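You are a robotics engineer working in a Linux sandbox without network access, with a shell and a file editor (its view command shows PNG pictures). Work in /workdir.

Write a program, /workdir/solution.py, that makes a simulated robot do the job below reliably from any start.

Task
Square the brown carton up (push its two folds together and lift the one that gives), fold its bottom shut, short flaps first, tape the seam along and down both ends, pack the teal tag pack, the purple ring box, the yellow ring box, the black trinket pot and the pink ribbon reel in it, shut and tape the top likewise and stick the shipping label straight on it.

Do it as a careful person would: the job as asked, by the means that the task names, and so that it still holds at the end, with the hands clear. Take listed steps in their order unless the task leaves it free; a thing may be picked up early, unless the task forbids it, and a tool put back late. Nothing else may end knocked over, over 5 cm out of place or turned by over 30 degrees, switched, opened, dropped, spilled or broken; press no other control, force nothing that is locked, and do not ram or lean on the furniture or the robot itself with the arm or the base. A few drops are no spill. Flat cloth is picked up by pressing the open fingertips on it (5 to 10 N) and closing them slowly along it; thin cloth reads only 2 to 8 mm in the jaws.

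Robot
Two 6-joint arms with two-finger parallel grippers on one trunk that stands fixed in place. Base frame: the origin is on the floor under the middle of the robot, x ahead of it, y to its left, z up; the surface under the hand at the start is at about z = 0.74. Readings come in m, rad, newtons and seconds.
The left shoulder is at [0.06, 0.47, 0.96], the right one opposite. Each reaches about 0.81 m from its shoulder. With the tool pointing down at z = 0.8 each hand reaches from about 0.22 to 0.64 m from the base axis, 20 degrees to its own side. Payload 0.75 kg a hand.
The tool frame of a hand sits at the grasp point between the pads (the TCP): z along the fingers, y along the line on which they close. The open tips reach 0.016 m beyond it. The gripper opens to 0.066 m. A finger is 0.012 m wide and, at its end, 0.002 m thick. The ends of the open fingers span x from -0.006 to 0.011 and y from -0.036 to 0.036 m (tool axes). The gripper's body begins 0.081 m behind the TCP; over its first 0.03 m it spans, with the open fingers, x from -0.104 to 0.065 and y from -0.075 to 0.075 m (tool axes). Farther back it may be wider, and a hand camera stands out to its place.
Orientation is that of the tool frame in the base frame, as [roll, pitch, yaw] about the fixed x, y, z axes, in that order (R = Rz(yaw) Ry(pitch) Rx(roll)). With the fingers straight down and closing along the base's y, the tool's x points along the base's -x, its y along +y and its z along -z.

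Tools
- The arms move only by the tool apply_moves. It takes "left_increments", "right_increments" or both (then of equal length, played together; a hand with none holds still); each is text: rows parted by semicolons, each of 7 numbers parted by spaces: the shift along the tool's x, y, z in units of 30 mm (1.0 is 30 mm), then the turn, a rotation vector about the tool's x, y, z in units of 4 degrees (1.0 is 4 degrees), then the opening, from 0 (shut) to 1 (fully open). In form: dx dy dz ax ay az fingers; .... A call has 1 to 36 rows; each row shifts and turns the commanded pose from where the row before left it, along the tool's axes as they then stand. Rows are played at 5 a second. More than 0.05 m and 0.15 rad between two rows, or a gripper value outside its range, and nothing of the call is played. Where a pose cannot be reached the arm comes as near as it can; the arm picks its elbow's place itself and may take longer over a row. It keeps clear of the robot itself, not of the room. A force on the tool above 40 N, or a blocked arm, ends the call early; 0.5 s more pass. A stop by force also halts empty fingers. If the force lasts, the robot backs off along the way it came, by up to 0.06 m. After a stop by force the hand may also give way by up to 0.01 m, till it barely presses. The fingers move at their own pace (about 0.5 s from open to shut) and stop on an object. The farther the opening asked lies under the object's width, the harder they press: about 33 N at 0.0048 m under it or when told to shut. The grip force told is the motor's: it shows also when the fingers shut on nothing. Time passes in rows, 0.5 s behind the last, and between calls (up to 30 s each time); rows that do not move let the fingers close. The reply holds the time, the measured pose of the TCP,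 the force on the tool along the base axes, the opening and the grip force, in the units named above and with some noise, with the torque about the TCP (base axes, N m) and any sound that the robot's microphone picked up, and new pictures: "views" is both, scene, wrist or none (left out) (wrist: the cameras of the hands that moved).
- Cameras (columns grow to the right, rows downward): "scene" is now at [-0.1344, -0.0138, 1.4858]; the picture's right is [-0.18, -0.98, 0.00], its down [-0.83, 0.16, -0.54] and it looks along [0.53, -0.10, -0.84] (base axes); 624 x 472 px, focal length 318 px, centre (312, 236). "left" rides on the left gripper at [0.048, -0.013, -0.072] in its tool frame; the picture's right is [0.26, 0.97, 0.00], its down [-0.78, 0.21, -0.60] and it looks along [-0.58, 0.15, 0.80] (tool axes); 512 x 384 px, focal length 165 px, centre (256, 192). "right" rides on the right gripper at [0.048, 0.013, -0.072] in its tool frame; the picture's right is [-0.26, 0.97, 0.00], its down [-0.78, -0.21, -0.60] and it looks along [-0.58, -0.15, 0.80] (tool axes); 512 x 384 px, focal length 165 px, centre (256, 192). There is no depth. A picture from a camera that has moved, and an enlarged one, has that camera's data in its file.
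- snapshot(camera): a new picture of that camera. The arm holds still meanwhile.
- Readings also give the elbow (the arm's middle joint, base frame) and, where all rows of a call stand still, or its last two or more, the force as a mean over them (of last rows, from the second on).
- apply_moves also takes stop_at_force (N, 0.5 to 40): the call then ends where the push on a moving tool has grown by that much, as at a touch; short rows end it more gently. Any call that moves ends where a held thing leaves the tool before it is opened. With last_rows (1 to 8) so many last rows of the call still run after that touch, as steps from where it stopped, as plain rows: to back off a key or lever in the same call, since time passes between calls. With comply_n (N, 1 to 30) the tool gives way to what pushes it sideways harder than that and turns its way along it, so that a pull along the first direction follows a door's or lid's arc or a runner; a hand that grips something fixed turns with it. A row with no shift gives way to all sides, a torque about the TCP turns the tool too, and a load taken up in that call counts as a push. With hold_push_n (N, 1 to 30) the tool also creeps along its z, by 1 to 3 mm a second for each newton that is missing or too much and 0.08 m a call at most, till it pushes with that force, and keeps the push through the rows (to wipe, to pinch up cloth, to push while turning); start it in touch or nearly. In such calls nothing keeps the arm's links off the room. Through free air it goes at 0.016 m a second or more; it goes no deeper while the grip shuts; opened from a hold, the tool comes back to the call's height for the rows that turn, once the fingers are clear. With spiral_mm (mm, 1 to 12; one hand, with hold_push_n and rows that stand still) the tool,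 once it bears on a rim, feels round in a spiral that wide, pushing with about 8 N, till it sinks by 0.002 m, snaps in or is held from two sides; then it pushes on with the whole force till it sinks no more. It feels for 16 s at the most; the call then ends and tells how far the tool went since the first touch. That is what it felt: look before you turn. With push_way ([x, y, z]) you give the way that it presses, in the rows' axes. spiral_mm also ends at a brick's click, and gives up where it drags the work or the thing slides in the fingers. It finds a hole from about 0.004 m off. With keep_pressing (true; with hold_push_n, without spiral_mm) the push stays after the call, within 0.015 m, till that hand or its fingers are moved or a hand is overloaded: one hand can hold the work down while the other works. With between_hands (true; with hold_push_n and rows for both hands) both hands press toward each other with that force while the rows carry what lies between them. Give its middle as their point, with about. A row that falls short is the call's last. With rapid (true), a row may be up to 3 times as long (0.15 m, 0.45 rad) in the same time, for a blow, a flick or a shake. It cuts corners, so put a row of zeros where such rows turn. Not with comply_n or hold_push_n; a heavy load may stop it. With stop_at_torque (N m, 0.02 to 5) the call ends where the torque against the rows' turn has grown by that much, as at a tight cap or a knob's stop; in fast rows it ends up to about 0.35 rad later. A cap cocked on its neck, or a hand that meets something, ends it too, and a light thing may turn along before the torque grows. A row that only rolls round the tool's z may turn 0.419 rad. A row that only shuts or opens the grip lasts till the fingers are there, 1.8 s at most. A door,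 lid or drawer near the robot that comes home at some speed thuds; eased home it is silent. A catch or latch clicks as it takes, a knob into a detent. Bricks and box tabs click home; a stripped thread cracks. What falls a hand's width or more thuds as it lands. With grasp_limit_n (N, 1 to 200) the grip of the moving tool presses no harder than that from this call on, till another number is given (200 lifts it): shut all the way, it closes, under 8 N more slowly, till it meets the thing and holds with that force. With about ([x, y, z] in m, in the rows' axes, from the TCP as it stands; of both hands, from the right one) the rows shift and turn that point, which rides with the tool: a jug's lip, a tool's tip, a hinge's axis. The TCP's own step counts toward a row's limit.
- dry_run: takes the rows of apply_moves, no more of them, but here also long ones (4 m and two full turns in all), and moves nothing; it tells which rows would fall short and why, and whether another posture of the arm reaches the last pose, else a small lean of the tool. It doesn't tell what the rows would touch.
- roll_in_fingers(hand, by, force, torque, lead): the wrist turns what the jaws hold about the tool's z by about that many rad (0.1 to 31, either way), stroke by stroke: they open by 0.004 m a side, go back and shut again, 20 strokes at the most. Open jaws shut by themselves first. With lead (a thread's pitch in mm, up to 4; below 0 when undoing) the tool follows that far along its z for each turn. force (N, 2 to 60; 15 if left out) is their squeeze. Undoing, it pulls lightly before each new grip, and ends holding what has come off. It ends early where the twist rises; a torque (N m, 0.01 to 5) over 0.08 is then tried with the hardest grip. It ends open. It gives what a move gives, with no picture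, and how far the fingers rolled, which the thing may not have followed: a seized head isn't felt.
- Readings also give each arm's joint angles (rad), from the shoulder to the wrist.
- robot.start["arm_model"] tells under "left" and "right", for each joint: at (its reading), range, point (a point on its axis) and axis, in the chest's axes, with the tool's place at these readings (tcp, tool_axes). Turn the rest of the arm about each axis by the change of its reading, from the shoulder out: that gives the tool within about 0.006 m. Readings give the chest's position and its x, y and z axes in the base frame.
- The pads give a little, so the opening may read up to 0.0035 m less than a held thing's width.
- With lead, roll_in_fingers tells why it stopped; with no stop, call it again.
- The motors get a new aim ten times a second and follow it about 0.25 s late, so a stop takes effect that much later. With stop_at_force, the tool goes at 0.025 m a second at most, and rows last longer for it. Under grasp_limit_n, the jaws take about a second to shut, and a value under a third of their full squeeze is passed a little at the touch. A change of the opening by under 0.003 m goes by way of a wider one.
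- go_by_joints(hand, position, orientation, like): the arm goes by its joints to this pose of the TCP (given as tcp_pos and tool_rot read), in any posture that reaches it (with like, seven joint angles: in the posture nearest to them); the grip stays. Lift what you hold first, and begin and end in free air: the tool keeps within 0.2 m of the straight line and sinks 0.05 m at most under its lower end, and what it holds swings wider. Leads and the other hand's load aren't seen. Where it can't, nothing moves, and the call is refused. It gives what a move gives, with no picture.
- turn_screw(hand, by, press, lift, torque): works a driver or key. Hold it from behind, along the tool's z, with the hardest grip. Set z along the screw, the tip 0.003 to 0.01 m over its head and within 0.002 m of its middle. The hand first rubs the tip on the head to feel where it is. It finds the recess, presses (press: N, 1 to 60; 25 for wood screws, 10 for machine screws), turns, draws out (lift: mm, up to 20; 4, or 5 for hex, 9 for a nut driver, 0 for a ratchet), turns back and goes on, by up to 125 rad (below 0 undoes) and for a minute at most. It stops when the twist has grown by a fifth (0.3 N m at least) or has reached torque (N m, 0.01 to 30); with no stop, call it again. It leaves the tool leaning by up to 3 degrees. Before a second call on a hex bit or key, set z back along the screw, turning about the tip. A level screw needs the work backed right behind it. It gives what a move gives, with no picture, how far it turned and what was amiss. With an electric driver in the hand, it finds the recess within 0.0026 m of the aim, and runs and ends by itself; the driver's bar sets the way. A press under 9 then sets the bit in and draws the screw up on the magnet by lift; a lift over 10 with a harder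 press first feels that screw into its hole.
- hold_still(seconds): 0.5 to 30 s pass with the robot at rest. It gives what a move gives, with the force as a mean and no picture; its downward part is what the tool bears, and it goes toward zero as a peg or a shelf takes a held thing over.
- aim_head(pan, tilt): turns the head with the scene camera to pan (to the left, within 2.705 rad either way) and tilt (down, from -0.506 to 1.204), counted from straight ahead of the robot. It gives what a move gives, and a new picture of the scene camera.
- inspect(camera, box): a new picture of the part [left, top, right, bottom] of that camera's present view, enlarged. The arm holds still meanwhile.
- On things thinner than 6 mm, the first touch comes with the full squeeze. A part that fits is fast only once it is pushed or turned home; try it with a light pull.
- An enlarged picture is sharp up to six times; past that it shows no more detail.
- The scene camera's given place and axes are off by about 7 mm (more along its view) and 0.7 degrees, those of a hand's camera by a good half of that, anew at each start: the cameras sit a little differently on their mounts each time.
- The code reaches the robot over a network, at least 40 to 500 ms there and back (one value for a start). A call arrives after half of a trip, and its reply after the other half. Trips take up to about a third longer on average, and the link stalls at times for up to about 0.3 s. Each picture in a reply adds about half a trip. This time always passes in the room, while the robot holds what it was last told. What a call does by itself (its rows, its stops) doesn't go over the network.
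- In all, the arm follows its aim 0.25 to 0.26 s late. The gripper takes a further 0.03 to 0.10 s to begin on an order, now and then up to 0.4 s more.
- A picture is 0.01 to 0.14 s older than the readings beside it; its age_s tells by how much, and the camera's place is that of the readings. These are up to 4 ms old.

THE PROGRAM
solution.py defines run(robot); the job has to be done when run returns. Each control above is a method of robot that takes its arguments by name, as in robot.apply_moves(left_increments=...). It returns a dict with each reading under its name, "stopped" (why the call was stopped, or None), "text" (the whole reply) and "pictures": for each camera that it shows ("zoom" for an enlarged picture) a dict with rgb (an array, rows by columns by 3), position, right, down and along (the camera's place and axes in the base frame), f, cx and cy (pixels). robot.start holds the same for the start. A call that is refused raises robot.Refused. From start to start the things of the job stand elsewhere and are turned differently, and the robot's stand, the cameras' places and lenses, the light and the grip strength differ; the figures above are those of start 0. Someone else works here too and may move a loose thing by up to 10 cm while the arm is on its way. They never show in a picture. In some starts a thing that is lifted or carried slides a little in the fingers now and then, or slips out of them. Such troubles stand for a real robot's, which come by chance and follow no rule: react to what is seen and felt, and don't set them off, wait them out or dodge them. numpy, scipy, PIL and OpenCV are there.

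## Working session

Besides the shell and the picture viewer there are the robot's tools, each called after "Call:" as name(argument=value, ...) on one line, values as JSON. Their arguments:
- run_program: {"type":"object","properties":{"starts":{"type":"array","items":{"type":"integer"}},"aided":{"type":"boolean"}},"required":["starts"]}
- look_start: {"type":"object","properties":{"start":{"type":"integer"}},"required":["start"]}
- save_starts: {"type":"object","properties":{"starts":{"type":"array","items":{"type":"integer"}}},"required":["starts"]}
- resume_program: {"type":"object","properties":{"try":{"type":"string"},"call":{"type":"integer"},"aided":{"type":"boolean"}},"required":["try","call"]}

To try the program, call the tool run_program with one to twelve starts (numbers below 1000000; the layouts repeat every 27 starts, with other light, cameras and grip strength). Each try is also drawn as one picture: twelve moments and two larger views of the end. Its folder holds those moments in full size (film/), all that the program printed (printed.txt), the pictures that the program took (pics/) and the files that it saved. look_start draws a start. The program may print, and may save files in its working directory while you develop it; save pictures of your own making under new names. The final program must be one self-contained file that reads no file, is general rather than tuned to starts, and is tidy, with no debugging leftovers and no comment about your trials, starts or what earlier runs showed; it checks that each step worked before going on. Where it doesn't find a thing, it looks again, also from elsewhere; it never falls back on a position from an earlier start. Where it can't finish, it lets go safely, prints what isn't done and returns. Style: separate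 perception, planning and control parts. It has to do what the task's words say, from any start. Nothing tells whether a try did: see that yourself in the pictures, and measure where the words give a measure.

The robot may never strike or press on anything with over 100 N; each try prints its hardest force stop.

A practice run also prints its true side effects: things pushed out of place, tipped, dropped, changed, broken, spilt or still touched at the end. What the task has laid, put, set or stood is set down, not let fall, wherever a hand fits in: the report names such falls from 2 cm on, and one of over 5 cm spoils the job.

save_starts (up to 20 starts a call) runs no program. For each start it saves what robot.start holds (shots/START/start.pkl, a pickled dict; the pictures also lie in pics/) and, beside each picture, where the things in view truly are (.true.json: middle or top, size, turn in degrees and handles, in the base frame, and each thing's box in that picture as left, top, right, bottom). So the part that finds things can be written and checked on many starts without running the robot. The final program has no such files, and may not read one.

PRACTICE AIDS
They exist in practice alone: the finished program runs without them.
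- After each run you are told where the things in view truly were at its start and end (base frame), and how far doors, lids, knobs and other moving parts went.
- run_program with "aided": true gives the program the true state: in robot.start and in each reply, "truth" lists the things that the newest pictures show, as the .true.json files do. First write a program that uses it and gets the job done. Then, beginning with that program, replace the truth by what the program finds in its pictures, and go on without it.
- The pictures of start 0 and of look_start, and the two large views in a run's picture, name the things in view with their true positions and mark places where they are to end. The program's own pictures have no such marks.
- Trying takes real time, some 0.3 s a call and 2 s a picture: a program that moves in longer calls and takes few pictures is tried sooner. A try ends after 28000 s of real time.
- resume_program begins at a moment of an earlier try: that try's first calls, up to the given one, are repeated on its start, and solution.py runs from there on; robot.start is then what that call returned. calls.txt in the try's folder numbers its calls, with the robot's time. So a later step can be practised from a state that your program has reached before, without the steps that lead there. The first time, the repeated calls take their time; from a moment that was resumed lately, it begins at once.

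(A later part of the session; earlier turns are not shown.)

```bash
cd /workdir; cat src/c_cameras.py src/d_edges.py
```

```text
# ======================================================================================
# Perception: pictures, and the calibration of cameras and joints against one another
# ======================================================================================

class Picture:
    """An image with the pose (x right, y down, z along) and lens of the camera that took it."""

    def __init__(self, rgb, pose, f, centre, gains=None):
        self.rgb, self.pose, self.f, self.centre, self.gains = rgb, pose, f, np.array(centre, float), gains

    @classmethod
    def given(cls, data):
        axes = Rotation.from_matrix(np.column_stack([data['right'], data['down'], data['along']]))
        return cls(np.asarray(data['rgb']), Pose(data['position'], axes.as_matrix()), data['f'],
                   (data['cx'], data['cy']))

    def pixels(self, points):
        """Where the points show; far outside the image for those behind the camera."""
        local = self.pose.local(points)
        return self.centre + self.f * local[..., :2] / np.maximum(local[..., 2:], 1e-3)

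    def shows(self, points, border=2):
        pixels = self.pixels(points)
        return np.all((pixels > border) & (pixels < np.array(self.rgb.shape[1::-1]) - border), -1)

    def sample(self, points):
        """Colours at an image-shaped array of points."""
        pixels = np.clip(self.pixels(points) - 0.5, -10, 5000).astype(np.float32)
        return cv2.remap(self.rgb, pixels[..., 0], pixels[..., 1], cv2.INTER_LINEAR, borderMode=cv2.BORDER_REPLICATE)


def grid(frame, xs, ys, step):
    """Points on a frame's x-y plane: x along the columns, y down the rows."""
    x, y = np.meshgrid(np.arange(*xs, step), np.arange(*ys, step))
    return frame.at(np.stack([x, y, np.zeros_like(x)], -1))


class Features:
    """SIFT features of a picture, taken after warping it onto a plane so that all views look alike."""

    STEP = 0.0012

    def __init__(self, picture, points):
        grey = cv2.cvtColor(picture.sample(points), cv2.COLOR_RGB2GRAY)
        keys, codes = cv2.SIFT_create(600, contrastThreshold=0.02).detectAndCompute(
            grey, picture.shows(points, 4).astype(np.uint8))
        small = [i for i, key in enumerate(keys) if key.size < 14]
        self.spots = np.array([keys[i].pt for i in small], np.float32).reshape(-1, 2)
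        self.angles = np.array([keys[i].angle for i in small])
        self.sizes = np.array([keys[i].size for i in small])
        if small:
            self.codes = np.sqrt(codes[small] / codes[small].sum(1, keepdims=True))
            places = points[0, 0] + self.spots @ np.array([points[0, 1] - points[0, 0], points[1, 0] - points[0, 0]])
            self.flat = (picture.pixels(places) - picture.centre) / picture.f

    def matches(self, other, slack):
        """Index pairs of features that look alike and agree with one plane to within `slack`."""
        if min(len(self.spots), len(other.spots)) < 8:
            return []
        unlike = 2 - 2 * self.codes @ other.codes.T
        i, j = np.nonzero(unlike < 0.32)
        fits = ((np.linalg.norm(self.spots[i] - other.spots[j], axis=1) < 0.09 / self.STEP)
                & (np.abs(wrap(self.angles[i] - other.angles[j], 360)) < 25)
                & (np.abs(np.log(self.sizes[i] / other.sizes[j])) < 0.4))
        table = np.full(unlike.shape, 4, np.float32)
        table[i[fits], j[fits]] = unlike[i[fits], j[fits]]
        i, j = np.arange(len(table)), table.argmin(1)
        best, second = np.partition(table, 1, axis=1)[:, :2].T
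        clear = (table.argmin(0)[j] == i) & (best < 0.16) & (best < 0.5 * second)
        i, j = i[clear], j[clear]
        if len(i) < 8:
            return []
        agree = cv2.findHomography(self.spots[i], other.spots[j], cv2.RANSAC, slack / self.STEP)[1]
        return list(zip(i[agree[:, 0] > 0], j[agree[:, 0] > 0])) if agree is not None and agree.sum() >= 7 else []


def feature_tracks(pictures):
    """Sightings of points common to several pictures: (picture index, track index, ray slopes)."""
    upright = Pose((0.63, 0, TABLE), tool_axes(vec(0.87, 0, -0.5), vec(-0.5, 0, -0.87)))
    level = Pose((0, 0, TABLE + 0.015), tool_axes(-Z, -X))
    planes = [(grid(upright, (-0.25, 0.5), (-0.42, 0.06), Features.STEP), 0.003),
              (grid(level, (-0.38, 0.6), (-0.72, -0.2), Features.STEP), 0.01)]
    sightings, links = {}, []
    for plane, (points, slack) in enumerate(planes):
        found = [Features(picture, points) for picture in pictures]
        for a, b in zip(*np.triu_indices(len(found), 1)):
            for pair in found[a].matches(found[b], slack):
                keys = [(view, plane, *found[view].flat[k].round(5)) for view, k in zip((a, b), pair)]
                links.append([sightings.setdefault(key, len(sightings)) for key in keys])
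    if not links:
        raise Trouble('the cameras see nothing in common')
    graph = sparse.coo_matrix((np.ones(len(links)), np.transpose(links)), shape=(len(sightings),) * 2)
    track = sparse.csgraph.connected_components(graph, directed=False)[1]
    table = np.array(list(sightings))
    view = table[:, 0].astype(int)
    length = np.bincount(track)
    distinct = np.bincount(np.unique(np.c_[track, view], axis=0)[:, 0])
    keep = ((length >= 3) & (length == distinct))[track]
    return view[keep], np.unique(track[keep], return_inverse=True)[1], table[keep, 2:]


class Calibration:
    """Joint offsets and camera mounts, found by making the rays of all cameras meet."""

    SPREAD = np.r_[np.tile([0.03] * 6 + [0.004] * 3 + [0.008] * 3, 2), [0.007] * 3, [0.012] * 3]

    def __init__(self):
        self.values = np.zeros(len(self.SPREAD))
        self.views = []  # (camera, its pose as given, joint readings)
        self.tracks = None
        self.touches = {}  # hand: (joint readings, a point of the tool, its true height)

    def offsets(self, hand):
        return self.values[12 * HANDS.index(hand):][:6]

    def true_pose(self, camera, given, read_joints):
        """Where a camera truly stood that was reported at `given`."""
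        if camera == 'scene':
            return given @ nudge(self.values[24:])
        model = ARMS[camera]
        mount = model.tool(read_joints).inv() @ given @ nudge(self.values[12 * HANDS.index(camera) + 6:])
        return model.tool(read_joints + self.offsets(camera)) @ mount

    def misses(self, weight):
        """By what angle each ray misses the point where the rays of its track come nearest."""
        view, track, flat = self.tracks
        poses = [self.true_pose(*shot) for shot in self.views]
        origin = np.array([pose.p for pose in poses])[view]
        ray = np.einsum('nij,nj->ni', np.array([pose.R for pose in poses])[view], np.c_[flat, np.ones(len(flat))])
        ray /= np.linalg.norm(ray, axis=1, keepdims=True)
        across = (np.eye(3) - ray[:, :, None] * ray[:, None, :]) * weight[:, None, None]
        gather = sparse.csr_matrix((np.ones(len(track)), (track, np.arange(len(track)))))
        normal = (gather @ across.reshape(-1, 9)).reshape(-1, 3, 3) + 1e-6 * np.eye(3)
        pull = gather @ np.einsum('nij,nj->ni', across, origin) + 1e-6 * vec(0.6, 0, 0.8)
        seen = np.linalg.solve(normal, pull[..., None])[track, :, 0] - origin
        return np.cross(ray, seen) / np.linalg.norm(seen, axis=1, keepdims=True)

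    def fit(self):
        """Fit the values to the tracks and touches. Returns their doubt (m) at the tools."""
        def costs(values):
            self.values = values
            heights = [(ARMS[hand].tool(joints + self.offsets(hand)).at(point)[2] - height) / 0.001
                       for hand, (joints, point, height) in self.touches.items()]
            return np.r_[(self.misses(weight) * np.sqrt(weight)[:, None]).ravel() / 0.004, heights, values / self.SPREAD]

        weight, values = np.ones(len(self.tracks[0])), self.values
        for _ in range(10):
            now = costs(values)
            slopes = np.transpose([(costs(values + step) - now) / 1e-6 for step in 1e-6 * np.eye(len(values))])
            self.values = values = values - np.linalg.lstsq(slopes, now, rcond=None)[0]
            miss = np.linalg.norm(self.misses(weight), axis=1)
            weight = 1 / (1 + (miss / (2 * np.median(miss))) ** 2)
        spread = np.sqrt(np.diag(np.linalg.inv(slopes.T @ slopes)))
        print('calibration', len(miss), np.bincount(self.tracks[0]), round(np.median(miss), 4), (0.4 * spread[[0, 1, 2, 12, 13, 14]].max() * 1000).round(1))  # DEV
        return 0.4 * spread[[0, 1, 2, 12, 13, 14]].max() + np.median(miss)


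class Eyes:
    """Takes pictures whose camera poses are the true ones."""

    TABLE_COLOUR = vec(190, 150, 110)

    def __init__(self, driver):
        self.driver = driver
        self.calibration = Calibration()
        self.gains = {}  # for each camera, what gives the table its usual colour
        self.head = None

    def aim_head(self, pan, tilt):
        self.head = Picture.given(self.driver.call('aim_head', pan=pan, tilt=tilt)['pictures']['scene'])

    def raw(self, camera, box=None):
        """A shot as the robot reports it: (camera, picture, joint readings)."""
        if box is None:
            data = self.driver.call('snapshot', camera=camera)['pictures'][camera]
        else:
            data = self.driver.call('inspect', camera=camera, box=box)['pictures']['zoom']
        joints = self.driver.arms[camera].read_joints if camera in HANDS else None
        return camera, Picture.given(data), joints

    def corrected(self, shot):
        camera, picture, joints = shot
        return Picture(picture.rgb, self.calibration.true_pose(camera, picture.pose, joints), picture.f,
                       picture.centre, self.gains.get(camera))

    def look(self, camera):
        return self.corrected(self.raw(camera))

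    def box_around(self, point, radius):
        """The part of the head camera's view that holds a ball, shaped like the whole view."""
        head = self.corrected(('scene', self.head, None))
        size = np.array(head.rgb.shape[1::-1])
        half = np.minimum(size / size[1] * head.f * radius / head.pose.local(point)[2], size / 2)
        middle = np.clip(head.pixels(point), half, size - half)
        return [int(round(v)) for v in (*(middle - half), *(middle + half))]

    def zoom(self, point, radius):
        """An enlarged picture of the head camera around a point."""
        return self.corrected(self.raw('scene', self.box_around(point, radius)))

    def learn(self, shots):
        """Calibrate by shots of the same things from many places. Returns the doubt (m) that is left."""
        self.calibration.views = [(camera, picture.pose, joints) for camera, picture, joints in shots]
        self.calibration.tracks = feature_tracks([picture for _, picture, _ in shots])
        table = grid(level(0, 0, 0), (0.3, 0.6), (-0.6, 0), 0.004)
        for name in ('scene', *HANDS):
            colours = [picture.sample(table)[picture.shows(table)] for camera, picture, _ in shots if camera == name]
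            self.gains[name] = self.TABLE_COLOUR / np.median(np.concatenate(colours), 0)
        return self.refit()

    def refit(self):
        doubt = self.calibration.fit()
        for hand, arm in self.driver.arms.items():
            arm.set_offsets(self.calibration.offsets(hand))
        return doubt


# ======================================================================================
# Perception: laying wire figures of things on the edges in a picture
# ======================================================================================

class Figure:
    """Lines to be seen (pairs of ends), and the panels (corner and two sides) that may hide them."""

    def __init__(self, lines=(), panels=()):
        self.lines, self.panels = np.reshape(lines, (-1, 2, 3)), np.reshape(panels, (-1, 3, 3))

    def __add__(self, other):
        return Figure(np.r_[self.lines, other.lines], np.r_[self.panels, other.panels])

    def placed(self, frame):
        return Figure(frame.at(self.lines), self.panels @ frame.R.T + np.outer((1, 0, 0), frame.p))

    @classmethod
    def panel(cls, corner, a, b, sides=4):
        ends = [corner, corner + b, corner + a + b, corner + a, corner]
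        return cls(list(zip(ends, ends[1:]))[:sides], [corner, a, b])

    @classmethod
    def oblong(cls, length, width, height):
        return cls(cls.panel(vec(-length / 2, -width / 2, height), length * X, width * Y).lines)

    @classmethod
    def block(cls, low, high):
        sides, figure = np.diag(high - low), cls()
        for k in range(3):
            a, b = sides[k - 1], sides[k - 2]
            figure += cls.panel(low, a, b, sides=0) + cls.panel(high, -a, -b, sides=0)
            figure += cls([(corner, corner + sides[k]) for corner in (low, low + a, low + b, low + a + b)])
        return figure

    @classmethod
    def ring(cls, centre, radius):
        ends = [centre + radius * heading(angle) for angle in np.linspace(0, 2 * math.pi, 25)]
        return cls(list(zip(ends, ends[1:])))

    @classmethod
    def drum(cls, centre, radius, half):
        low, high = cls.ring(centre - half * Z, radius), cls.ring(centre + half * Z, radius)
        return low + high + cls(panels=[(a, b - a, 2 * half * Z) for a, b in low.lines])

    def stations(self, spacing):
        """Evenly spread places on the lines, as (line, share of its length)."""
        counts = np.maximum(1, np.round(np.linalg.norm(self.lines[:, 1] - self.lines[:, 0], axis=1) / spacing))
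        return np.repeat(np.arange(len(counts)), counts.astype(int)), np.concatenate([(np.arange(n) + 0.5) / n for n in counts])

    def points(self, stations):
        line, share = stations
        return self.lines[line, 0] + share[:, None] * (self.lines[line, 1] - self.lines[line, 0])

    def hides(self, points, eye):
        corner, a, b = self.panels.transpose(1, 0, 2)
        normal = np.cross(a, b)
        normal /= np.linalg.norm(normal, axis=1, keepdims=True)
        front, behind = ((eye - corner) * normal).sum(1), ((corner - points[:, None]) * normal).sum(2)
        through = (front * behind > 0) & (np.abs(behind) > 0.0025)
        hit = eye + (points - eye)[:, None] * (front / np.where(through, front + behind, 1))[..., None] - corner
        for side in (a, b):
            through &= np.abs((hit * side).sum(2) / (side * side).sum(1) - 0.5) < 0.51
        return through.any(1)

    def distance(self, points):
        """How near the points come to the panels."""
        corner, a, b = self.panels.transpose(1, 0, 2)
        off = points[:, None] - corner
        for side in (a, b):
            off = off - side * np.clip((off * side).sum(2) / (side * side).sum(1), 0, 1)[..., None]
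        return np.linalg.norm(off, axis=2).min()


class Edges:
    """How plainly (0 to 1) a picture shows a straight edge, by direction and pixel."""

    WAYS, FAINT, CHANCE = 12, 0.07, 0.25

    def __init__(self, picture, unknown=None):
        self.picture = picture
        logs = cv2.GaussianBlur(np.log(picture.rgb.astype(np.float32) + 15), (0, 0), 0.8)
        right, down = cv2.Sobel(logs, -1, 1, 0, scale=0.35), cv2.Sobel(logs, -1, 0, 1, scale=0.35)
        steps = []
        for angle in np.arange(self.WAYS) * math.pi / self.WAYS:
            run = np.round(5 * heading(angle)[:2]).astype(int)
            line = cv2.line(np.zeros((11, 11), np.float32), 5 - run, 5 + run, 1)
            step = cv2.filter2D(down * math.cos(angle) - right * math.sin(angle), -1, line / line.sum())
            steps.append(cv2.transform(step * step, np.ones((1, 3), np.float32)))
        peak = cv2.dilate(np.max(steps, 0), np.ones((3, 3))) + 1e-9
        self.sharp = np.square(steps) / (peak * (peak + self.FAINT ** 2))
        self.known = np.ones(self.sharp.shape, bool) & (True if unknown is None else ~unknown)

    def spread(self, pixels):
        """The map with each edge widened by so many pixels a side, less what chance gives."""
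        size = 2 * round(pixels) + 1
        return self.known * np.array([cv2.blur(cv2.dilate(way, np.ones((size, size))), (size, size)) - self.CHANCE
                                      for way in self.sharp])

    def read(self, table, x, y, tangents):
        """The table's values at the pixels, for edges in these directions; nought outside the picture."""
        way = np.round(np.arctan2(tangents[..., 1], tangents[..., 0]) * self.WAYS / math.pi).astype(int) % self.WAYS
        height, width = self.known.shape[1:]
        inside = (x >= 0) & (x < width) & (y >= 0) & (y < height)
        return np.take(table, ((way * height + y.astype(int)) * width + x.astype(int)) * inside) * inside


class Match:
    """The values for which a shape (a function from values to a Figure) lies best on a picture's edges."""

    STEP, SPACING = 0.005, 0.007

    def __init__(self, edges, shape, guess, doubt):
        self.edges, self.picture, self.shape = edges, edges.picture, shape
        self.guess, self.doubt = np.array(guess, float), np.array(doubt, float)
        self.values = self.guess.copy()
        figure = shape(self.guess)
        self.stations = figure.stations(self.SPACING)
        self.scale = self.picture.f / self.picture.pose.local(figure.lines.mean((0, 1)))[2]
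        self.size = np.linalg.norm(np.ptp(figure.lines.reshape(-1, 3), axis=0)) / 2
        self.wide = edges.spread(0.6 * self.STEP * self.scale)
        self.quality = self.score = 0.0

    def view(self, values):
        """The figure's points, their lines' directions in the picture, and how much each point counts.

        Points that fall together in the picture share one count.
        """
        figure = self.shape(values)
        points, ends = figure.points(self.stations), figure.lines[self.stations[0]]
        run = self.picture.pixels(ends[:, 1]) - self.picture.pixels(ends[:, 0])
        tangents = run / (np.linalg.norm(run, axis=1, keepdims=True) + 1e-9)
        seen = ~figure.hides(points, self.picture.pose.p)
        pixels = self.picture.pixels(points[seen]) / (self.SPACING * self.scale)
        pairs = spatial.cKDTree(np.c_[pixels, 2 * tangents[seen] ** 2]).query_pairs(0.7, output_type='ndarray')
        weight = np.zeros(len(points))
        weight[seen] = 1 / (1 + np.bincount(pairs.ravel(), minlength=seen.sum()))
        return points, tangents, weight

    def rough(self, values):
        points, tangents, weight = self.view(values)
        return self.edges.read(self.wide, *self.picture.pixels(points).T, tangents) @ weight

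    def places(self, reach, swing, count):
        """The best few values that differ from the guess by a level shift and a turn (the first three values)."""
        steps = np.arange(-round(reach / self.STEP), round(reach / self.STEP) + 1) * self.STEP
        shifts = np.stack(np.meshgrid(steps, steps, [0], indexing='ij'), -1) @ self.picture.pose.R
        turns = np.linspace(-swing, swing, 1 + 2 * math.ceil(swing / min(0.2, 2 * self.STEP / self.size)))
        scores = []
        for angle in turns:
            points, tangents, weight = self.view(self.guess + angle * np.eye(len(self.guess))[2])
            used = np.flatnonzero(weight)[::1 + np.count_nonzero(weight) // 200]
            local = self.picture.pose.local(points[used]).T.astype(np.float32)[:, None, None]
            x, y, z = local + np.moveaxis(shifts, -1, 0).astype(np.float32)
            x, y = (float(centre) + float(self.picture.f) * side / z for centre, side in zip(self.picture.centre, (x, y)))
            scores.append(self.edges.read(self.wide, x, y, tangents[used]) @ weight[used] * weight.sum() / weight[used].sum())
        scores = np.array(scores)
        peaks = np.argwhere(scores == ndimage.maximum_filter(scores, 5))
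        best = peaks[np.argsort(-scores[tuple(peaks.T)])[:count]]
        return [np.r_[self.guess[:3] + (steps[i], steps[j], turns[k]), self.guess[3:]] for k, i, j in best
                if scores.max() - scores[k, i, j] <= 0.25 * abs(scores.max())]

    def scan(self, values, index, options):
        """The values with one of them set to the best of its options."""
        trials = np.tile(values, (len(options), 1))
        trials[:, index] = options
        offs = (options - self.guess[index]) / self.doubt[index]
        return trials[np.argmax([self.rough(trial) for trial in trials] - 0.3 * offs ** 2)]

    def refine(self, values):
        """Draw the lines onto the nearest edges, looking less and less far to their sides."""
        sides = np.arange(-12, 12.1, 0.5)
        for window in np.geomspace(max(2.0, self.STEP * self.scale), 1.5, 12):
            points, tangents, weight = self.view(values)
            pixels, normals = self.picture.pixels(points), tangents[:, ::-1] * (-1, 1)
            weight = weight * self.edges.read(self.edges.known, *pixels.T, tangents)
            found = self.edges.read(self.edges.sharp, *(pixels.T[..., None] + normals.T[..., None] * sides), tangents[:, None])
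            pull = found * np.exp(-0.5 * (sides / window) ** 2)
            miss = pull @ sides / (pull.sum(1) + 1e-6)
            trust = np.sqrt(weight * pull.max(1)) / (2 * window)
            slopes = np.transpose([((self.picture.pixels(self.shape(values + step).points(self.stations)) - pixels) * normals).sum(1)
                                   for step in 1e-3 * np.diag(self.doubt)]) / 1e-3
            change = np.linalg.lstsq(np.r_[slopes * trust[:, None], np.eye(len(values))],
                                     np.r_[1.3 * miss * trust, (self.guess - values) / self.doubt], rcond=None)[0]
            values = values + change * self.doubt
        plain = (found * np.exp(-0.5 * (sides / max(2.0, 0.002 * self.scale)) ** 2)).max(1)
        return values, (plain - Edges.CHANCE) @ weight, plain @ weight / (weight.sum() + 10)

    def solve(self, starts=None, scanned=None):
        """Refine from each start, trying the options in {index: options} on the way, and keep the best."""
        results = []
        for values in [self.guess] if starts is None else starts:
            for _ in range(2 if scanned else 1):
                for index, options in (scanned or {}).items():
                    values = self.scan(values, index, options)
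                values, score, quality = self.refine(values)
            results.append((values, score, quality))
        self.values, self.score, self.quality = max(results, key=lambda result: result[1])
        return self
```

```bash
cd /workdir; cat src/e_things.py src/z_dev.py; cat lib.py; ls exp runs | tail -150 | tr '\n' ' '
```

```text
# ======================================================================================
# Perception: the things of the job
# ======================================================================================

CARD, FLAP = 0.0034, 0.075
HALF_LENGTH, HALF_WIDTH = 0.11, 0.075
HALF_HEIGHTS = (0.0455, 0.042)  # of the long and the short walls
MOUTH = Pose((0, 0, 0.0445))  # amid the upper creases, from amid the walls


def tube_figure(shear, upper, lower, out):
    """The carton about the middle of its walls: left, near, right and far wall, each with two flaps."""
    slant = HALF_WIDTH * heading(rad(shear))
    corners = [slant + HALF_LENGTH * X, slant - HALF_LENGTH * X, -slant - HALF_LENGTH * X, -slant + HALF_LENGTH * X]
    figure = Figure()
    for k, corner in enumerate(corners):
        side, half = corners[(k + 1) % 4] - corner, HALF_HEIGHTS[k % 2]
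        along = unit(side)
        outward = vec(along[1], -along[0], 0)
        figure += Figure.panel(corner + out * outward + half * Z, -2 * half * Z, side, sides=3)
        for up, angle in ((Z, upper[k]), (-Z, lower)):
            way, face = up * cos(angle) - outward * sin(angle), outward * cos(angle) + up * sin(angle)
            figure += Figure.panel(corner + 0.003 * along + half * up + out * face, side - 0.006 * along, FLAP * way, sides=3)
    return figure


class Carton:
    """The carton as it is seen or expected.

    It is lying (on its front wall, whose middle is at x, y; the yaw points to the right fold), upended (standing on
    its top flaps), on end or upright; the yaw is then that of the seam. The shear is the angle between its walls,
    and the upper flaps count from straight, inward positive, both in degrees. Lying, the far flap is the upper left one.
    """

    HEIGHTS = {'upended': 0.1205, 'on end': 0.1135, 'upright': 0.049}  # of the walls' middle
    FIELDS = ('x', 'y', 'yaw', 'shear', 'left', 'near', 'right', 'far')

    def __init__(self, stance, x, y, yaw, shear=90, left=0, near=0, right=0, far=0):
        self.stance, self.x, self.y, self.yaw, self.shear = stance, x, y, yaw, shear
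        self.left, self.near, self.right, self.far = left, near, right, far

    def but(self, **changes):
        return Carton(**{**vars(self), **changes})

    def at(self, place):
        return self.but(x=place.p[0], y=place.p[1], yaw=place.yaw)

    @property
    def values(self):
        return [getattr(self, field) for field in self.FIELDS]

    @property
    def place(self):
        return level(self.x, self.y, self.yaw)

    @property
    def walls(self):
        """The frame amid the walls, with x along the seam and z toward the flaps that are being worked on."""
        if self.stance == 'lying':
            middle = (HALF_WIDTH * cos(self.shear), 0, CARD + HALF_WIDTH * sin(self.shear))
            return self.place @ Pose(middle, np.column_stack([-X, -Z, -Y]))
        return self.place @ Pose(self.HEIGHTS[self.stance] * Z, turn(Y, rad(90 if self.stance == 'on end' else 0)))

    @property
    def mouth(self):
        return self.walls @ MOUTH

    @property
    def figure(self):
        return tube_figure(self.shear, self.values[4:], 90 if self.stance == 'upright' else 0,
                           CARD if self.stance == 'lying' else CARD / 2).placed(self.walls)

    def is_at(self, place, distance, degrees):
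        shift, angle = self.place.gap(place)
        return shift < distance and angle < rad(degrees)


def robot_pixels(picture):
    """Where the picture is dark and grey, as the arms are."""
    rgb = cv2.GaussianBlur(picture.rgb.astype(np.float32), (0, 0), 1.0)
    grey = ((rgb[..., 0] < 1.2 * rgb[..., 2] + 4) & (rgb.max(2) < 110)).astype(np.uint8)
    return cv2.dilate(cv2.morphologyEx(grey, cv2.MORPH_OPEN, np.ones((7, 7))), np.ones((7, 7))) > 0


def carton_match(edges, guess, doubts):
    return Match(edges, lambda values: Carton(guess.stance, *values).figure, guess.values, (0.1, 0.1, 0.4, *doubts))


def find_carton(picture, guesses, reach, swing):
    """The carton that fits the picture best, within reach of one of the guesses, and the quality of that fit."""
    edges, results = Edges(picture, robot_pixels(picture)), []
    for guess in guesses:
        if guess.stance == 'lying':
            doubts, scanned = (15, 0.1, 0.1, 0.1, 15), {3: np.arange(0, 60, 3.0), 7: np.arange(-42, 4, 3.0)}
        elif guess.stance == 'on end':
            doubts, scanned = (2, 0.1, 0.1, 0.1, 0.1), {}
        else:
            doubts, scanned = (20, 25, 25, 25, 25), {index: np.arange(-75, 96, 5.0) for index in (4, 5, 6, 7)}
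            if guess.stance == 'upended':
                scanned = {3: np.arange(18, 120, 4.0), **scanned}
        match = carton_match(edges, guess, doubts)
        match.solve(match.places(reach, swing, 3), scanned)
        results.append((match.score, Carton(guess.stance, *match.values), match.quality))
        note(match)  # DEV
    return max(results, key=lambda result: result[0])[1:]


def carton_now(picture, carton):
    """The carton where the picture shows it, if it was moved as a whole; else where it was."""
    match = carton_match(Edges(picture, robot_pixels(picture)), carton, [1] * 5)
    score = match.solve().score
    near = match.values
    match.solve(match.places(0.12, rad(30), 2))
    note(match, 'stay %.0f' % score)  # DEV
    return Carton(carton.stance, *(match.values if match.score > 1.2 * score + 5 else near))


def tape_cover(picture, mouth):
    """The shares of the seam and of the near wall's upper part that are under tape."""
    top = grid(mouth @ Pose((0, 0, CARD)), (-0.104, 0.105), (-0.06, 0.061), 0.002)
    wall = grid(mouth @ Pose((-HALF_LENGTH - CARD / 2, 0, 0), turn(Y, rad(90))), (0.01, 0.037), (-0.06, 0.061), 0.002)
    aside, shares = np.abs(np.arange(-30, 31)) * 0.002, []
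    for points in (top, wall):
        rgb = cv2.blur(picture.sample(points).astype(np.float32), (3, 1)) + 5
        blue = np.log(rgb[..., 2] / rgb[..., 0])
        taped = blue < np.median(blue[aside > 0.042]) - 0.12
        shares.append(np.mean(taped[(aside > 0.003) & (aside < 0.011)].mean(0) > 0.7))
        print('  tape', (blue[aside < 0.011].mean(0) - np.median(blue[aside > 0.042]))[::8].round(2), 'across', np.flatnonzero(taped.mean(1) > 0.5)[[0, -1]] * 2 - 60 if (taped.mean(1) > 0.5).any() else None)  # DEV
    return shares


COLOURS = {'teal': (37, 172, 162), 'purple': (168, 129, 222), 'yellow': (230, 197, 60), 'red': (196, 48, 57),
           'white': (235, 228, 224), 'grey': (153, 138, 122)}


def likeness(rgb, colour):
    """How much (0 to 1) white-balanced pixels have the named colour, in light or in some shade."""
    ratios = np.log(rgb + 20) - np.log(np.array(COLOURS[colour]) + 20)
    light = ratios.mean(-1)
    cast = np.linalg.norm(ratios - light[..., None], axis=-1)
    plain = colour in ('white', 'grey')
    return np.exp(-(cast / (0.12 if plain else 0.3)) ** 2 - (light / (0.3 if plain else 0.7)) ** 2).astype(np.float32)


def band_mean(values, inner, outer):
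    """The mean over a ring about each cell."""
    distance = np.hypot(*np.mgrid[-int(outer):int(outer) + 1, -int(outer):int(outer) + 1])
    band = ((distance >= inner) & (distance <= outer)).astype(np.float32)
    return cv2.filter2D(values, -1, band / band.sum())


def fit_rigid(edges, figure, guess, reach, swing):
    """The frame near the guess in which a figure that stands level fits best, and the quality of that fit."""
    match = Match(edges, lambda values: figure.placed(level(*values, guess.p[2])),
                  (*guess.p[:2], guess.yaw), (reach + 0.01, reach + 0.01, swing + 0.001))
    match.solve(match.places(reach, swing, 2))
    note(match, quiet=True)  # DEV
    return level(*match.values, guess.p[2]), match.quality


class Thing:
    """A rigid thing that stands level, known by its figure and by a patch of colour on its top, over its frame's origin."""

    def __init__(self, name, figure, height, radius, middle, rim, slack, swing):
        self.name, self.figure, self.height = name, figure, height
        self.radius, self.middle, self.rim = radius, middle, rim
        self.slack, self.swing = slack, swing  # how far the thing may be from the patch, and turned from the base axes

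    def patches(self, picture, centre, reach):
        """Places with the one colour in the middle, the other at the rim and none of it beyond: (strength, point)."""
        step = 0.003
        points = grid(Pose(centre), (-reach, reach), (-reach, reach), step)
        rgb = picture.sample(points) * picture.gains
        inside, around = likeness(rgb, self.middle) * picture.shows(points), likeness(rgb, self.rim)
        size = self.radius / step
        score = (band_mean(inside, 0, 0.65 * size) * band_mean(around, 0.8 * size, 1.1 * size)
                 * (1 - band_mean(around, 2 * size, 2.4 * size)) ** 3)
        peaks = np.argwhere((score == ndimage.maximum_filter(score, 9)) & (score > max(0.02, 0.3 * score.max())))
        return sorted(((score[i, j], points[i, j]) for i, j in peaks), key=lambda patch: -patch[0])[:3]

    def find(self, picture, centre, reach, floor=lambda point: TABLE):
        """The thing's frame within reach of the centre, on the height that `floor` gives, and the fit's quality."""
        edges, results = Edges(picture), [(0, None, 0.0)]
        for strength, point in self.patches(picture, vec(*centre[:2], floor(centre) + self.height), reach + 0.04):
            frame, quality = fit_rigid(edges, self.figure, level(*point[:2], 0, floor(point)), self.slack, self.swing)
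            results.append((quality * strength ** 0.3, frame, quality))
            note_thing(self, frame, quality, strength)  # DEV
        return max(results, key=lambda result: result[0])[1:]


class Good(Thing):
    """A thing to be packed. Its frame is under its middle, with x across its width."""

    def __init__(self, name, length, width, height, is_round, middle, rim):
        top = Figure.ring(height * Z, width / 2) if is_round else Figure.oblong(width, length, height)
        if middle != rim:
            top += Figure.oblong(width - 0.008, length - 0.008, height)
        super().__init__(name, top, height, width / 2, middle, rim, 0.012, 0 if is_round else math.pi / 2)
        self.width = width
        self.body = Figure.block(vec(-width / 2, -length / 2, 0), vec(width / 2, length / 2, height))
        self.turns = np.arange(0, 360, 15 if is_round else 90 if length == width else 180)  # that leave it the same


GOODS = [Good('teal tag pack', 0.075, 0.045, 0.024, False, 'teal', 'teal'),
         Good('purple ring box', 0.051, 0.051, 0.04, False, 'grey', 'purple'),
         Good('yellow ring box', 0.051, 0.051, 0.04, False, 'grey', 'yellow'),
         Good('black trinket pot', 0.049, 0.049, 0.046, True, 'red', 'red'),
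         Good('pink ribbon reel', 0.052, 0.052, 0.026, True, 'white', 'white')]
BOARD_HALF, BOARD_HEIGHT = vec(0.1, 0.125, 0), 0.008
BOARD = Figure.oblong(*2 * BOARD_HALF[:2], BOARD_HEIGHT)

LABEL_LENGTH, LABEL_WIDTH, FEEDER_HEIGHT = 0.114, 0.076, 0.075
LABEL = Thing('shipping label', Figure.oblong(LABEL_LENGTH, LABEL_WIDTH, FEEDER_HEIGHT), FEEDER_HEIGHT,
              0.036, 'white', 'white', 0.04, rad(50))
FEEDER = Figure.block(vec(-0.045, -0.06, 0), vec(0.075, 0.06, FEEDER_HEIGHT))

# The tape gun's frame has its origin amid the roller, x from the handle to the roll, z along the roller.
HUB = vec(-0.106, 0.059, 0)
GUN_FIGURE = (Figure.drum(HUB, 0.054, 0.024) + Figure.ring(HUB + 0.024 * Z, 0.037) + Figure.drum(0 * Z, 0.0118, 0.0245)
              + Figure.block(vec(-0.2945, 0.0225, -0.016), vec(-0.172, 0.0435, 0.016))
              + Figure(panels=[(vec(-0.195, 0.02, -0.027), 0.195 * X, 0.055 * Y)]))
GUN_LYING = Pose(0.029 * Z - HUB)  # the gun's frame, from the table under its hub
GUN = Thing('tape gun', GUN_FIGURE.placed(GUN_LYING), 0.053, 0.034, 'red', 'red', 0.015, rad(50))


def gun_in_hand(picture, tool, hold):
    """The gun's frame in the tool's, starting from a guess at it, and the quality of the fit."""
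    def slipped(values):
        return Pose(R=hold.R) @ nudge(values) @ Pose(-hold.inv().p)

    match = Match(Edges(picture, robot_pixels(picture)), lambda values: GUN_FIGURE.placed(tool @ slipped(values)),
                  np.zeros(6), (0.006, 0.002, 0.003, 0.02, 0.05, 0.02))
    match.solve(scanned={0: np.linspace(-0.021, 0.021, 29), 4: np.linspace(-0.2, 0.2, 33)})
    note(match)  # DEV
    return slipped(match.values), match.quality


# ---- development helpers (not part of the final program) ----
import pickle, base64, time
np.set_printoptions(precision=4, suppress=True, linewidth=200)
TRUTH = {}; LAST = {}; DEV = dict(n=0, step=0, k=0, pics=True)
def T(name): return TRUTH.get(name)
def angs():
    return ' '.join('%s=%d' % (''.join(w[0] for w in t['name'].split()[2:]), round(t['now'])) for t in TRUTH.values() if 'now' in t and (abs(t['now']) >= 2 or 'wall' in t['name']))
class Counting:
    def __init__(self, robot):
        self._r = robot; self.start = robot.start; self.Refused = robot.Refused
        self.note(robot.start)
    def note(self, r):
        if r.get('truth') is not None:
            TRUTH.clear(); TRUTH.update({t['name']: t for t in r['truth']}); LAST.update(TRUTH)
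    def __getattr__(self, name):
        f = getattr(self._r, name)
        def g(**k):
            DEV['n'] += 1
            r = f(**k); self.note(r)
            for l in r.get('text', '').split('\n'):
                if l.startswith('heard') and l.replace('rip', '').strip('heard:, '): print('  #%d %s' % (DEV['n'], l))
            return r
        return g
def plain(x):
    if isinstance(x, Picture): return ('OBJ', 'Picture', plain({**vars(x), 'rgb': np.zeros(x.rgb.shape[:2] + (0,))}))
    if isinstance(x, (Pose, Carton, Places, Calibration)): return ('OBJ', type(x).__name__, plain(vars(x)))
    if isinstance(x, dict): return {k: plain(v) for k, v in x.items()}
    if isinstance(x, (list, tuple)): return type(x)(plain(v) for v in x)
    return x
def unplain(x):
    if isinstance(x, tuple) and len(x) == 3 and isinstance(x[0], str) and x[0] == 'OBJ':
        o = object.__new__(globals()[x[1]]); vars(o).update(unplain(x[2])); return o
    if isinstance(x, tuple) and len(x) == 3 and isinstance(x[0], str) and x[0] == 'Pose': return Pose(x[1], x[2])
    if isinstance(x, dict): return {k: unplain(v) for k, v in x.items()}
    if isinstance(x, (list, tuple)): return type(x)(unplain(v) for v in x)
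    return x
def part(o, *skip): return {k: v for k, v in vars(o).items() if k not in skip}
def mark(self, tag=''):
    d = self.driver
    st = dict(dev=DEV, job=part(self, 'driver', 'eyes'), eyes=part(self.eyes, 'driver'), arms={h: part(a, 'model') for h, a in d.arms.items()},
              reading={k: v for k, v in d.reading.items() if k != 'pictures'})
    pickle.dump(plain(st), open('ck_%04d%s.pkl' % (DEV['n'], tag), 'wb'))
    print('== step %d call %d t %.0f %s' % (DEV['step'], DEV['n'], d.reading['time'], tag))
def restore(job, st):
    st = unplain(st); DEV.update(st['dev'])
    for k, v in st['job'].items(): setattr(job, k, v)
    vars(job.eyes).update(st['eyes']); job.driver.reading = st['reading']
    for h, a in st['arms'].items(): vars(job.driver.arms[h]).update(a)
    return st
def begin(robot):
    c = Counting(robot)
    if RESUME is None: return Job(c)
    st = pickle.loads(base64.b64decode(RESUME)); c.start = st['reading']; c.note(st['reading'])
    job = Job(c); restore(job, st); return job
def carry_on(job, last=99):
    steps = job.steps()
    while DEV['step'] < min(last + 1, len(steps)):
        name, step, rounds = steps[DEV['step']]
        if not job.persist(step, rounds): print('NOT DONE', name); break
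        DEV['step'] += 1
    else: print('ALL DONE')
    job.mark('end')
    if DEV['step'] == len(steps): job.withdraw()
def show(self, tag, hands=HANDS):
    d = self.driver
    print('  [%s]' % tag, ' | '.join('%s e%s F%s w%.1f' % (h[0], ((d.arms[h].pose.p - d.arms[h].aim.p) * 1000).round(0), d.arms[h].force.round(0), d.arms[h].width * 1000) for h in hands), angs())
def told(self, c, q):
    err = ''
    for n, k in (('brown carton', 0), ('brown carton back wall', 1)):
        if T(n):
            s = 1 - 2 * k; p = c.walls.at(s * HALF_WIDTH * heading(rad(c.shear)) + s * CARD / 2 * Y)
            err = 'err %s' % ((p - T(n)['centre']) * 1000).round(0); break
    print('  SEE %s %.3f %.3f %.0f sh%.0f fl %s q%.2f |' % (c.stance, c.x, c.y, deg(c.yaw), c.shear, np.round(c.values[4:]).astype(int), q), err, angs())
def told_gun(self, hold, q):
    P = self.driver.right.pose; g = truegun(P @ hold)
    print('  hold q%.2f moved %s' % (q, (self.hold.local(hold.p) * 1000).round(0)), g and 'true-fit %s' % ((P @ hold).local(g.p) * 1000).round(0)); self.hold, old = hold, self.hold; self.mark('gun'); self.hold = old
def told_roll(self, x, z, lean, press):
    d, M = self.driver, self.carton.mouth; G = d.right.pose @ self.hold; g = truegun(G)
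    print('   roll %4d %3d %2d %s e%s' % (x * 1000, z * 1000, lean, np.round(press, 1).tolist(), ((M.local(G.p) - (x, 0, z)) * 1000).round().astype(int)), g and ((M.local(g.p) - (x, 0, z)) * 1000).round().astype(int), round(d.right.width * 1000, 1), d.heard[7:])
Job.mark, Job.show, Job.told, Job.told_gun, Job.told_roll = mark, show, told, told_gun, told_roll
def note(m, text='', quiet=False):
    if DEV['pics']:
        DEV['k'] += 1; cv2.imwrite('v%04d_%d.jpg' % (DEV['n'], DEV['k']), overlay(m, text=text)[..., ::-1])
        if not quiet: keep(m.picture, 'p%04d' % DEV['n'])
def note_thing(t, F, q, s):
    o = T(t.name) or T('red ' + t.name); c = F.at(GUN_LYING.at(-0.142, 0.051, 0)) if t is GUN else F.p
    print('  %s %s %.0f q%.2f c%.2f' % (t.name.split()[0], F.p.round(3), deg(F.yaw), q, s), 'err %s' % ((c - o['centre'])[:2] * 1000).round() if o else '')
def keep(pic, name):
    pickle.dump((cv2.imencode('.png', pic.rgb)[1], pic.pose.p, pic.pose.R, pic.f, pic.centre, pic.gains), open('%s.pic' % name, 'wb')); return pic
def loadpic(path):
    rgb, p, R, *rest = pickle.load(open(path, 'rb')); return Picture(rgb if rgb.ndim == 3 else cv2.imdecode(rgb, 1), Pose(p, R), *rest)
def truegun(guess):
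    """true gun frame (origin roller centre) from truth"""
    t = T('red tape gun')
    if t is None: return None
    c = np.array(t['centre']); h = np.array(t['handles'][0])
    def res(w):
        R = Rotation.from_rotvec(w).as_matrix() @ guess.R
        return [*((R @ vec(-0.093, -0.018, 0) - (h - c)) / 0.0005), (deg(math.acos(np.clip(R[2, 2], -1, 1))) - t['tilt']) / 0.3,
                deg(wrap(bearing(R[:, 0]) - rad(t['yaw']))) * math.hypot(R[0, 0], R[1, 0]) / 0.3, *(w * 2)]
    s = optimize.least_squares(res, np.zeros(3) + 1e-3)
    R = Rotation.from_rotvec(s.x).as_matrix() @ guess.R
    return Pose(c - R @ vec(-0.142, 0.051, 0), R)
def chk(hand, poses, q=None):
    A = ARMS[hand]; out = []
    for P in poses:
        q = A.solve(P, q)
        out.append(None if q is None else (np.degrees(q).round(0), round(A.margin(q), 2)))
    return out
def overlay(m, name=None, text=''):
    im = m.picture.rgb.copy()
    un = ~m.edges.known[0]; im[un] = im[un] * vec(.7, .7, 1)
    pts, tg, w = m.view(m.values); px = m.picture.pixels(pts)
    for p, k in zip(px, w):
        if k > 0 and abs(p).max() < 5000: cv2.circle(im, (int(p[0]), int(p[1])), 1, (0, 255, 0), -1)
    cv2.putText(im, '%.2f %.0f %s' % (m.quality, m.score, text), (5, im.shape[0] - 8), 0, 0.7, (255, 255, 255), 2)
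    if name: cv2.imwrite(name, im[..., ::-1])
    return im
import glob as _g
for _f in sorted(_g.glob('/workdir/src/*.py')): exec(compile(open(_f).read(),_f,'exec'))
exp: common.py e1.py e10.py e11.py e12.py e13.py e14.py e15.py e16.py e17.py e18.py e19.py e2.py e20.py e21.py e22.py e23.py e24.py e25.py e26.py e27.py e28.py e29.py e3.py e30.py e31.py e32.py e33.py e34.py e35.py e36.py e37.py e38.py e39.py e4.py e40.py e41.py e42.py e43.py e44.py e45.py e46.py e47.py e5.py e6.py e7.py e8.py e9.py  runs: 002_start1 003_start0 004_start0 005_start0 006_start0 007_start0 008_start0 009_start0 010_start0 011_start0 012_start0 013_start0 014_start0 015_start4 016_start7 017_start7 018_start7 019_start2 019_start7 020_start7 021_start7 022_start7 023_start7 024_start7 025_start7 026_start7 027_start7 028_start7 029_start7 030_start7 031_start7 032_start7 033_start7 034_start7 035_start7 036_start7 037_start7 038_start7 039_start7 040_start7 041_start7 042_start7 043_start7 044_start7 045_start7 046_start7 047_start7 048_start7 049_start7 050_start7 051_start7 052_start7 053_start7 054_start7 055_start7 056_start7 057_start7 058_start7 059_start7 060_start7 061_start7 062_start7 063_start7 064_start7 065_start7 066_start0 066_start1 066_start10 066_start11 066_start12 066_start2 066_start4 066_start6 
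```

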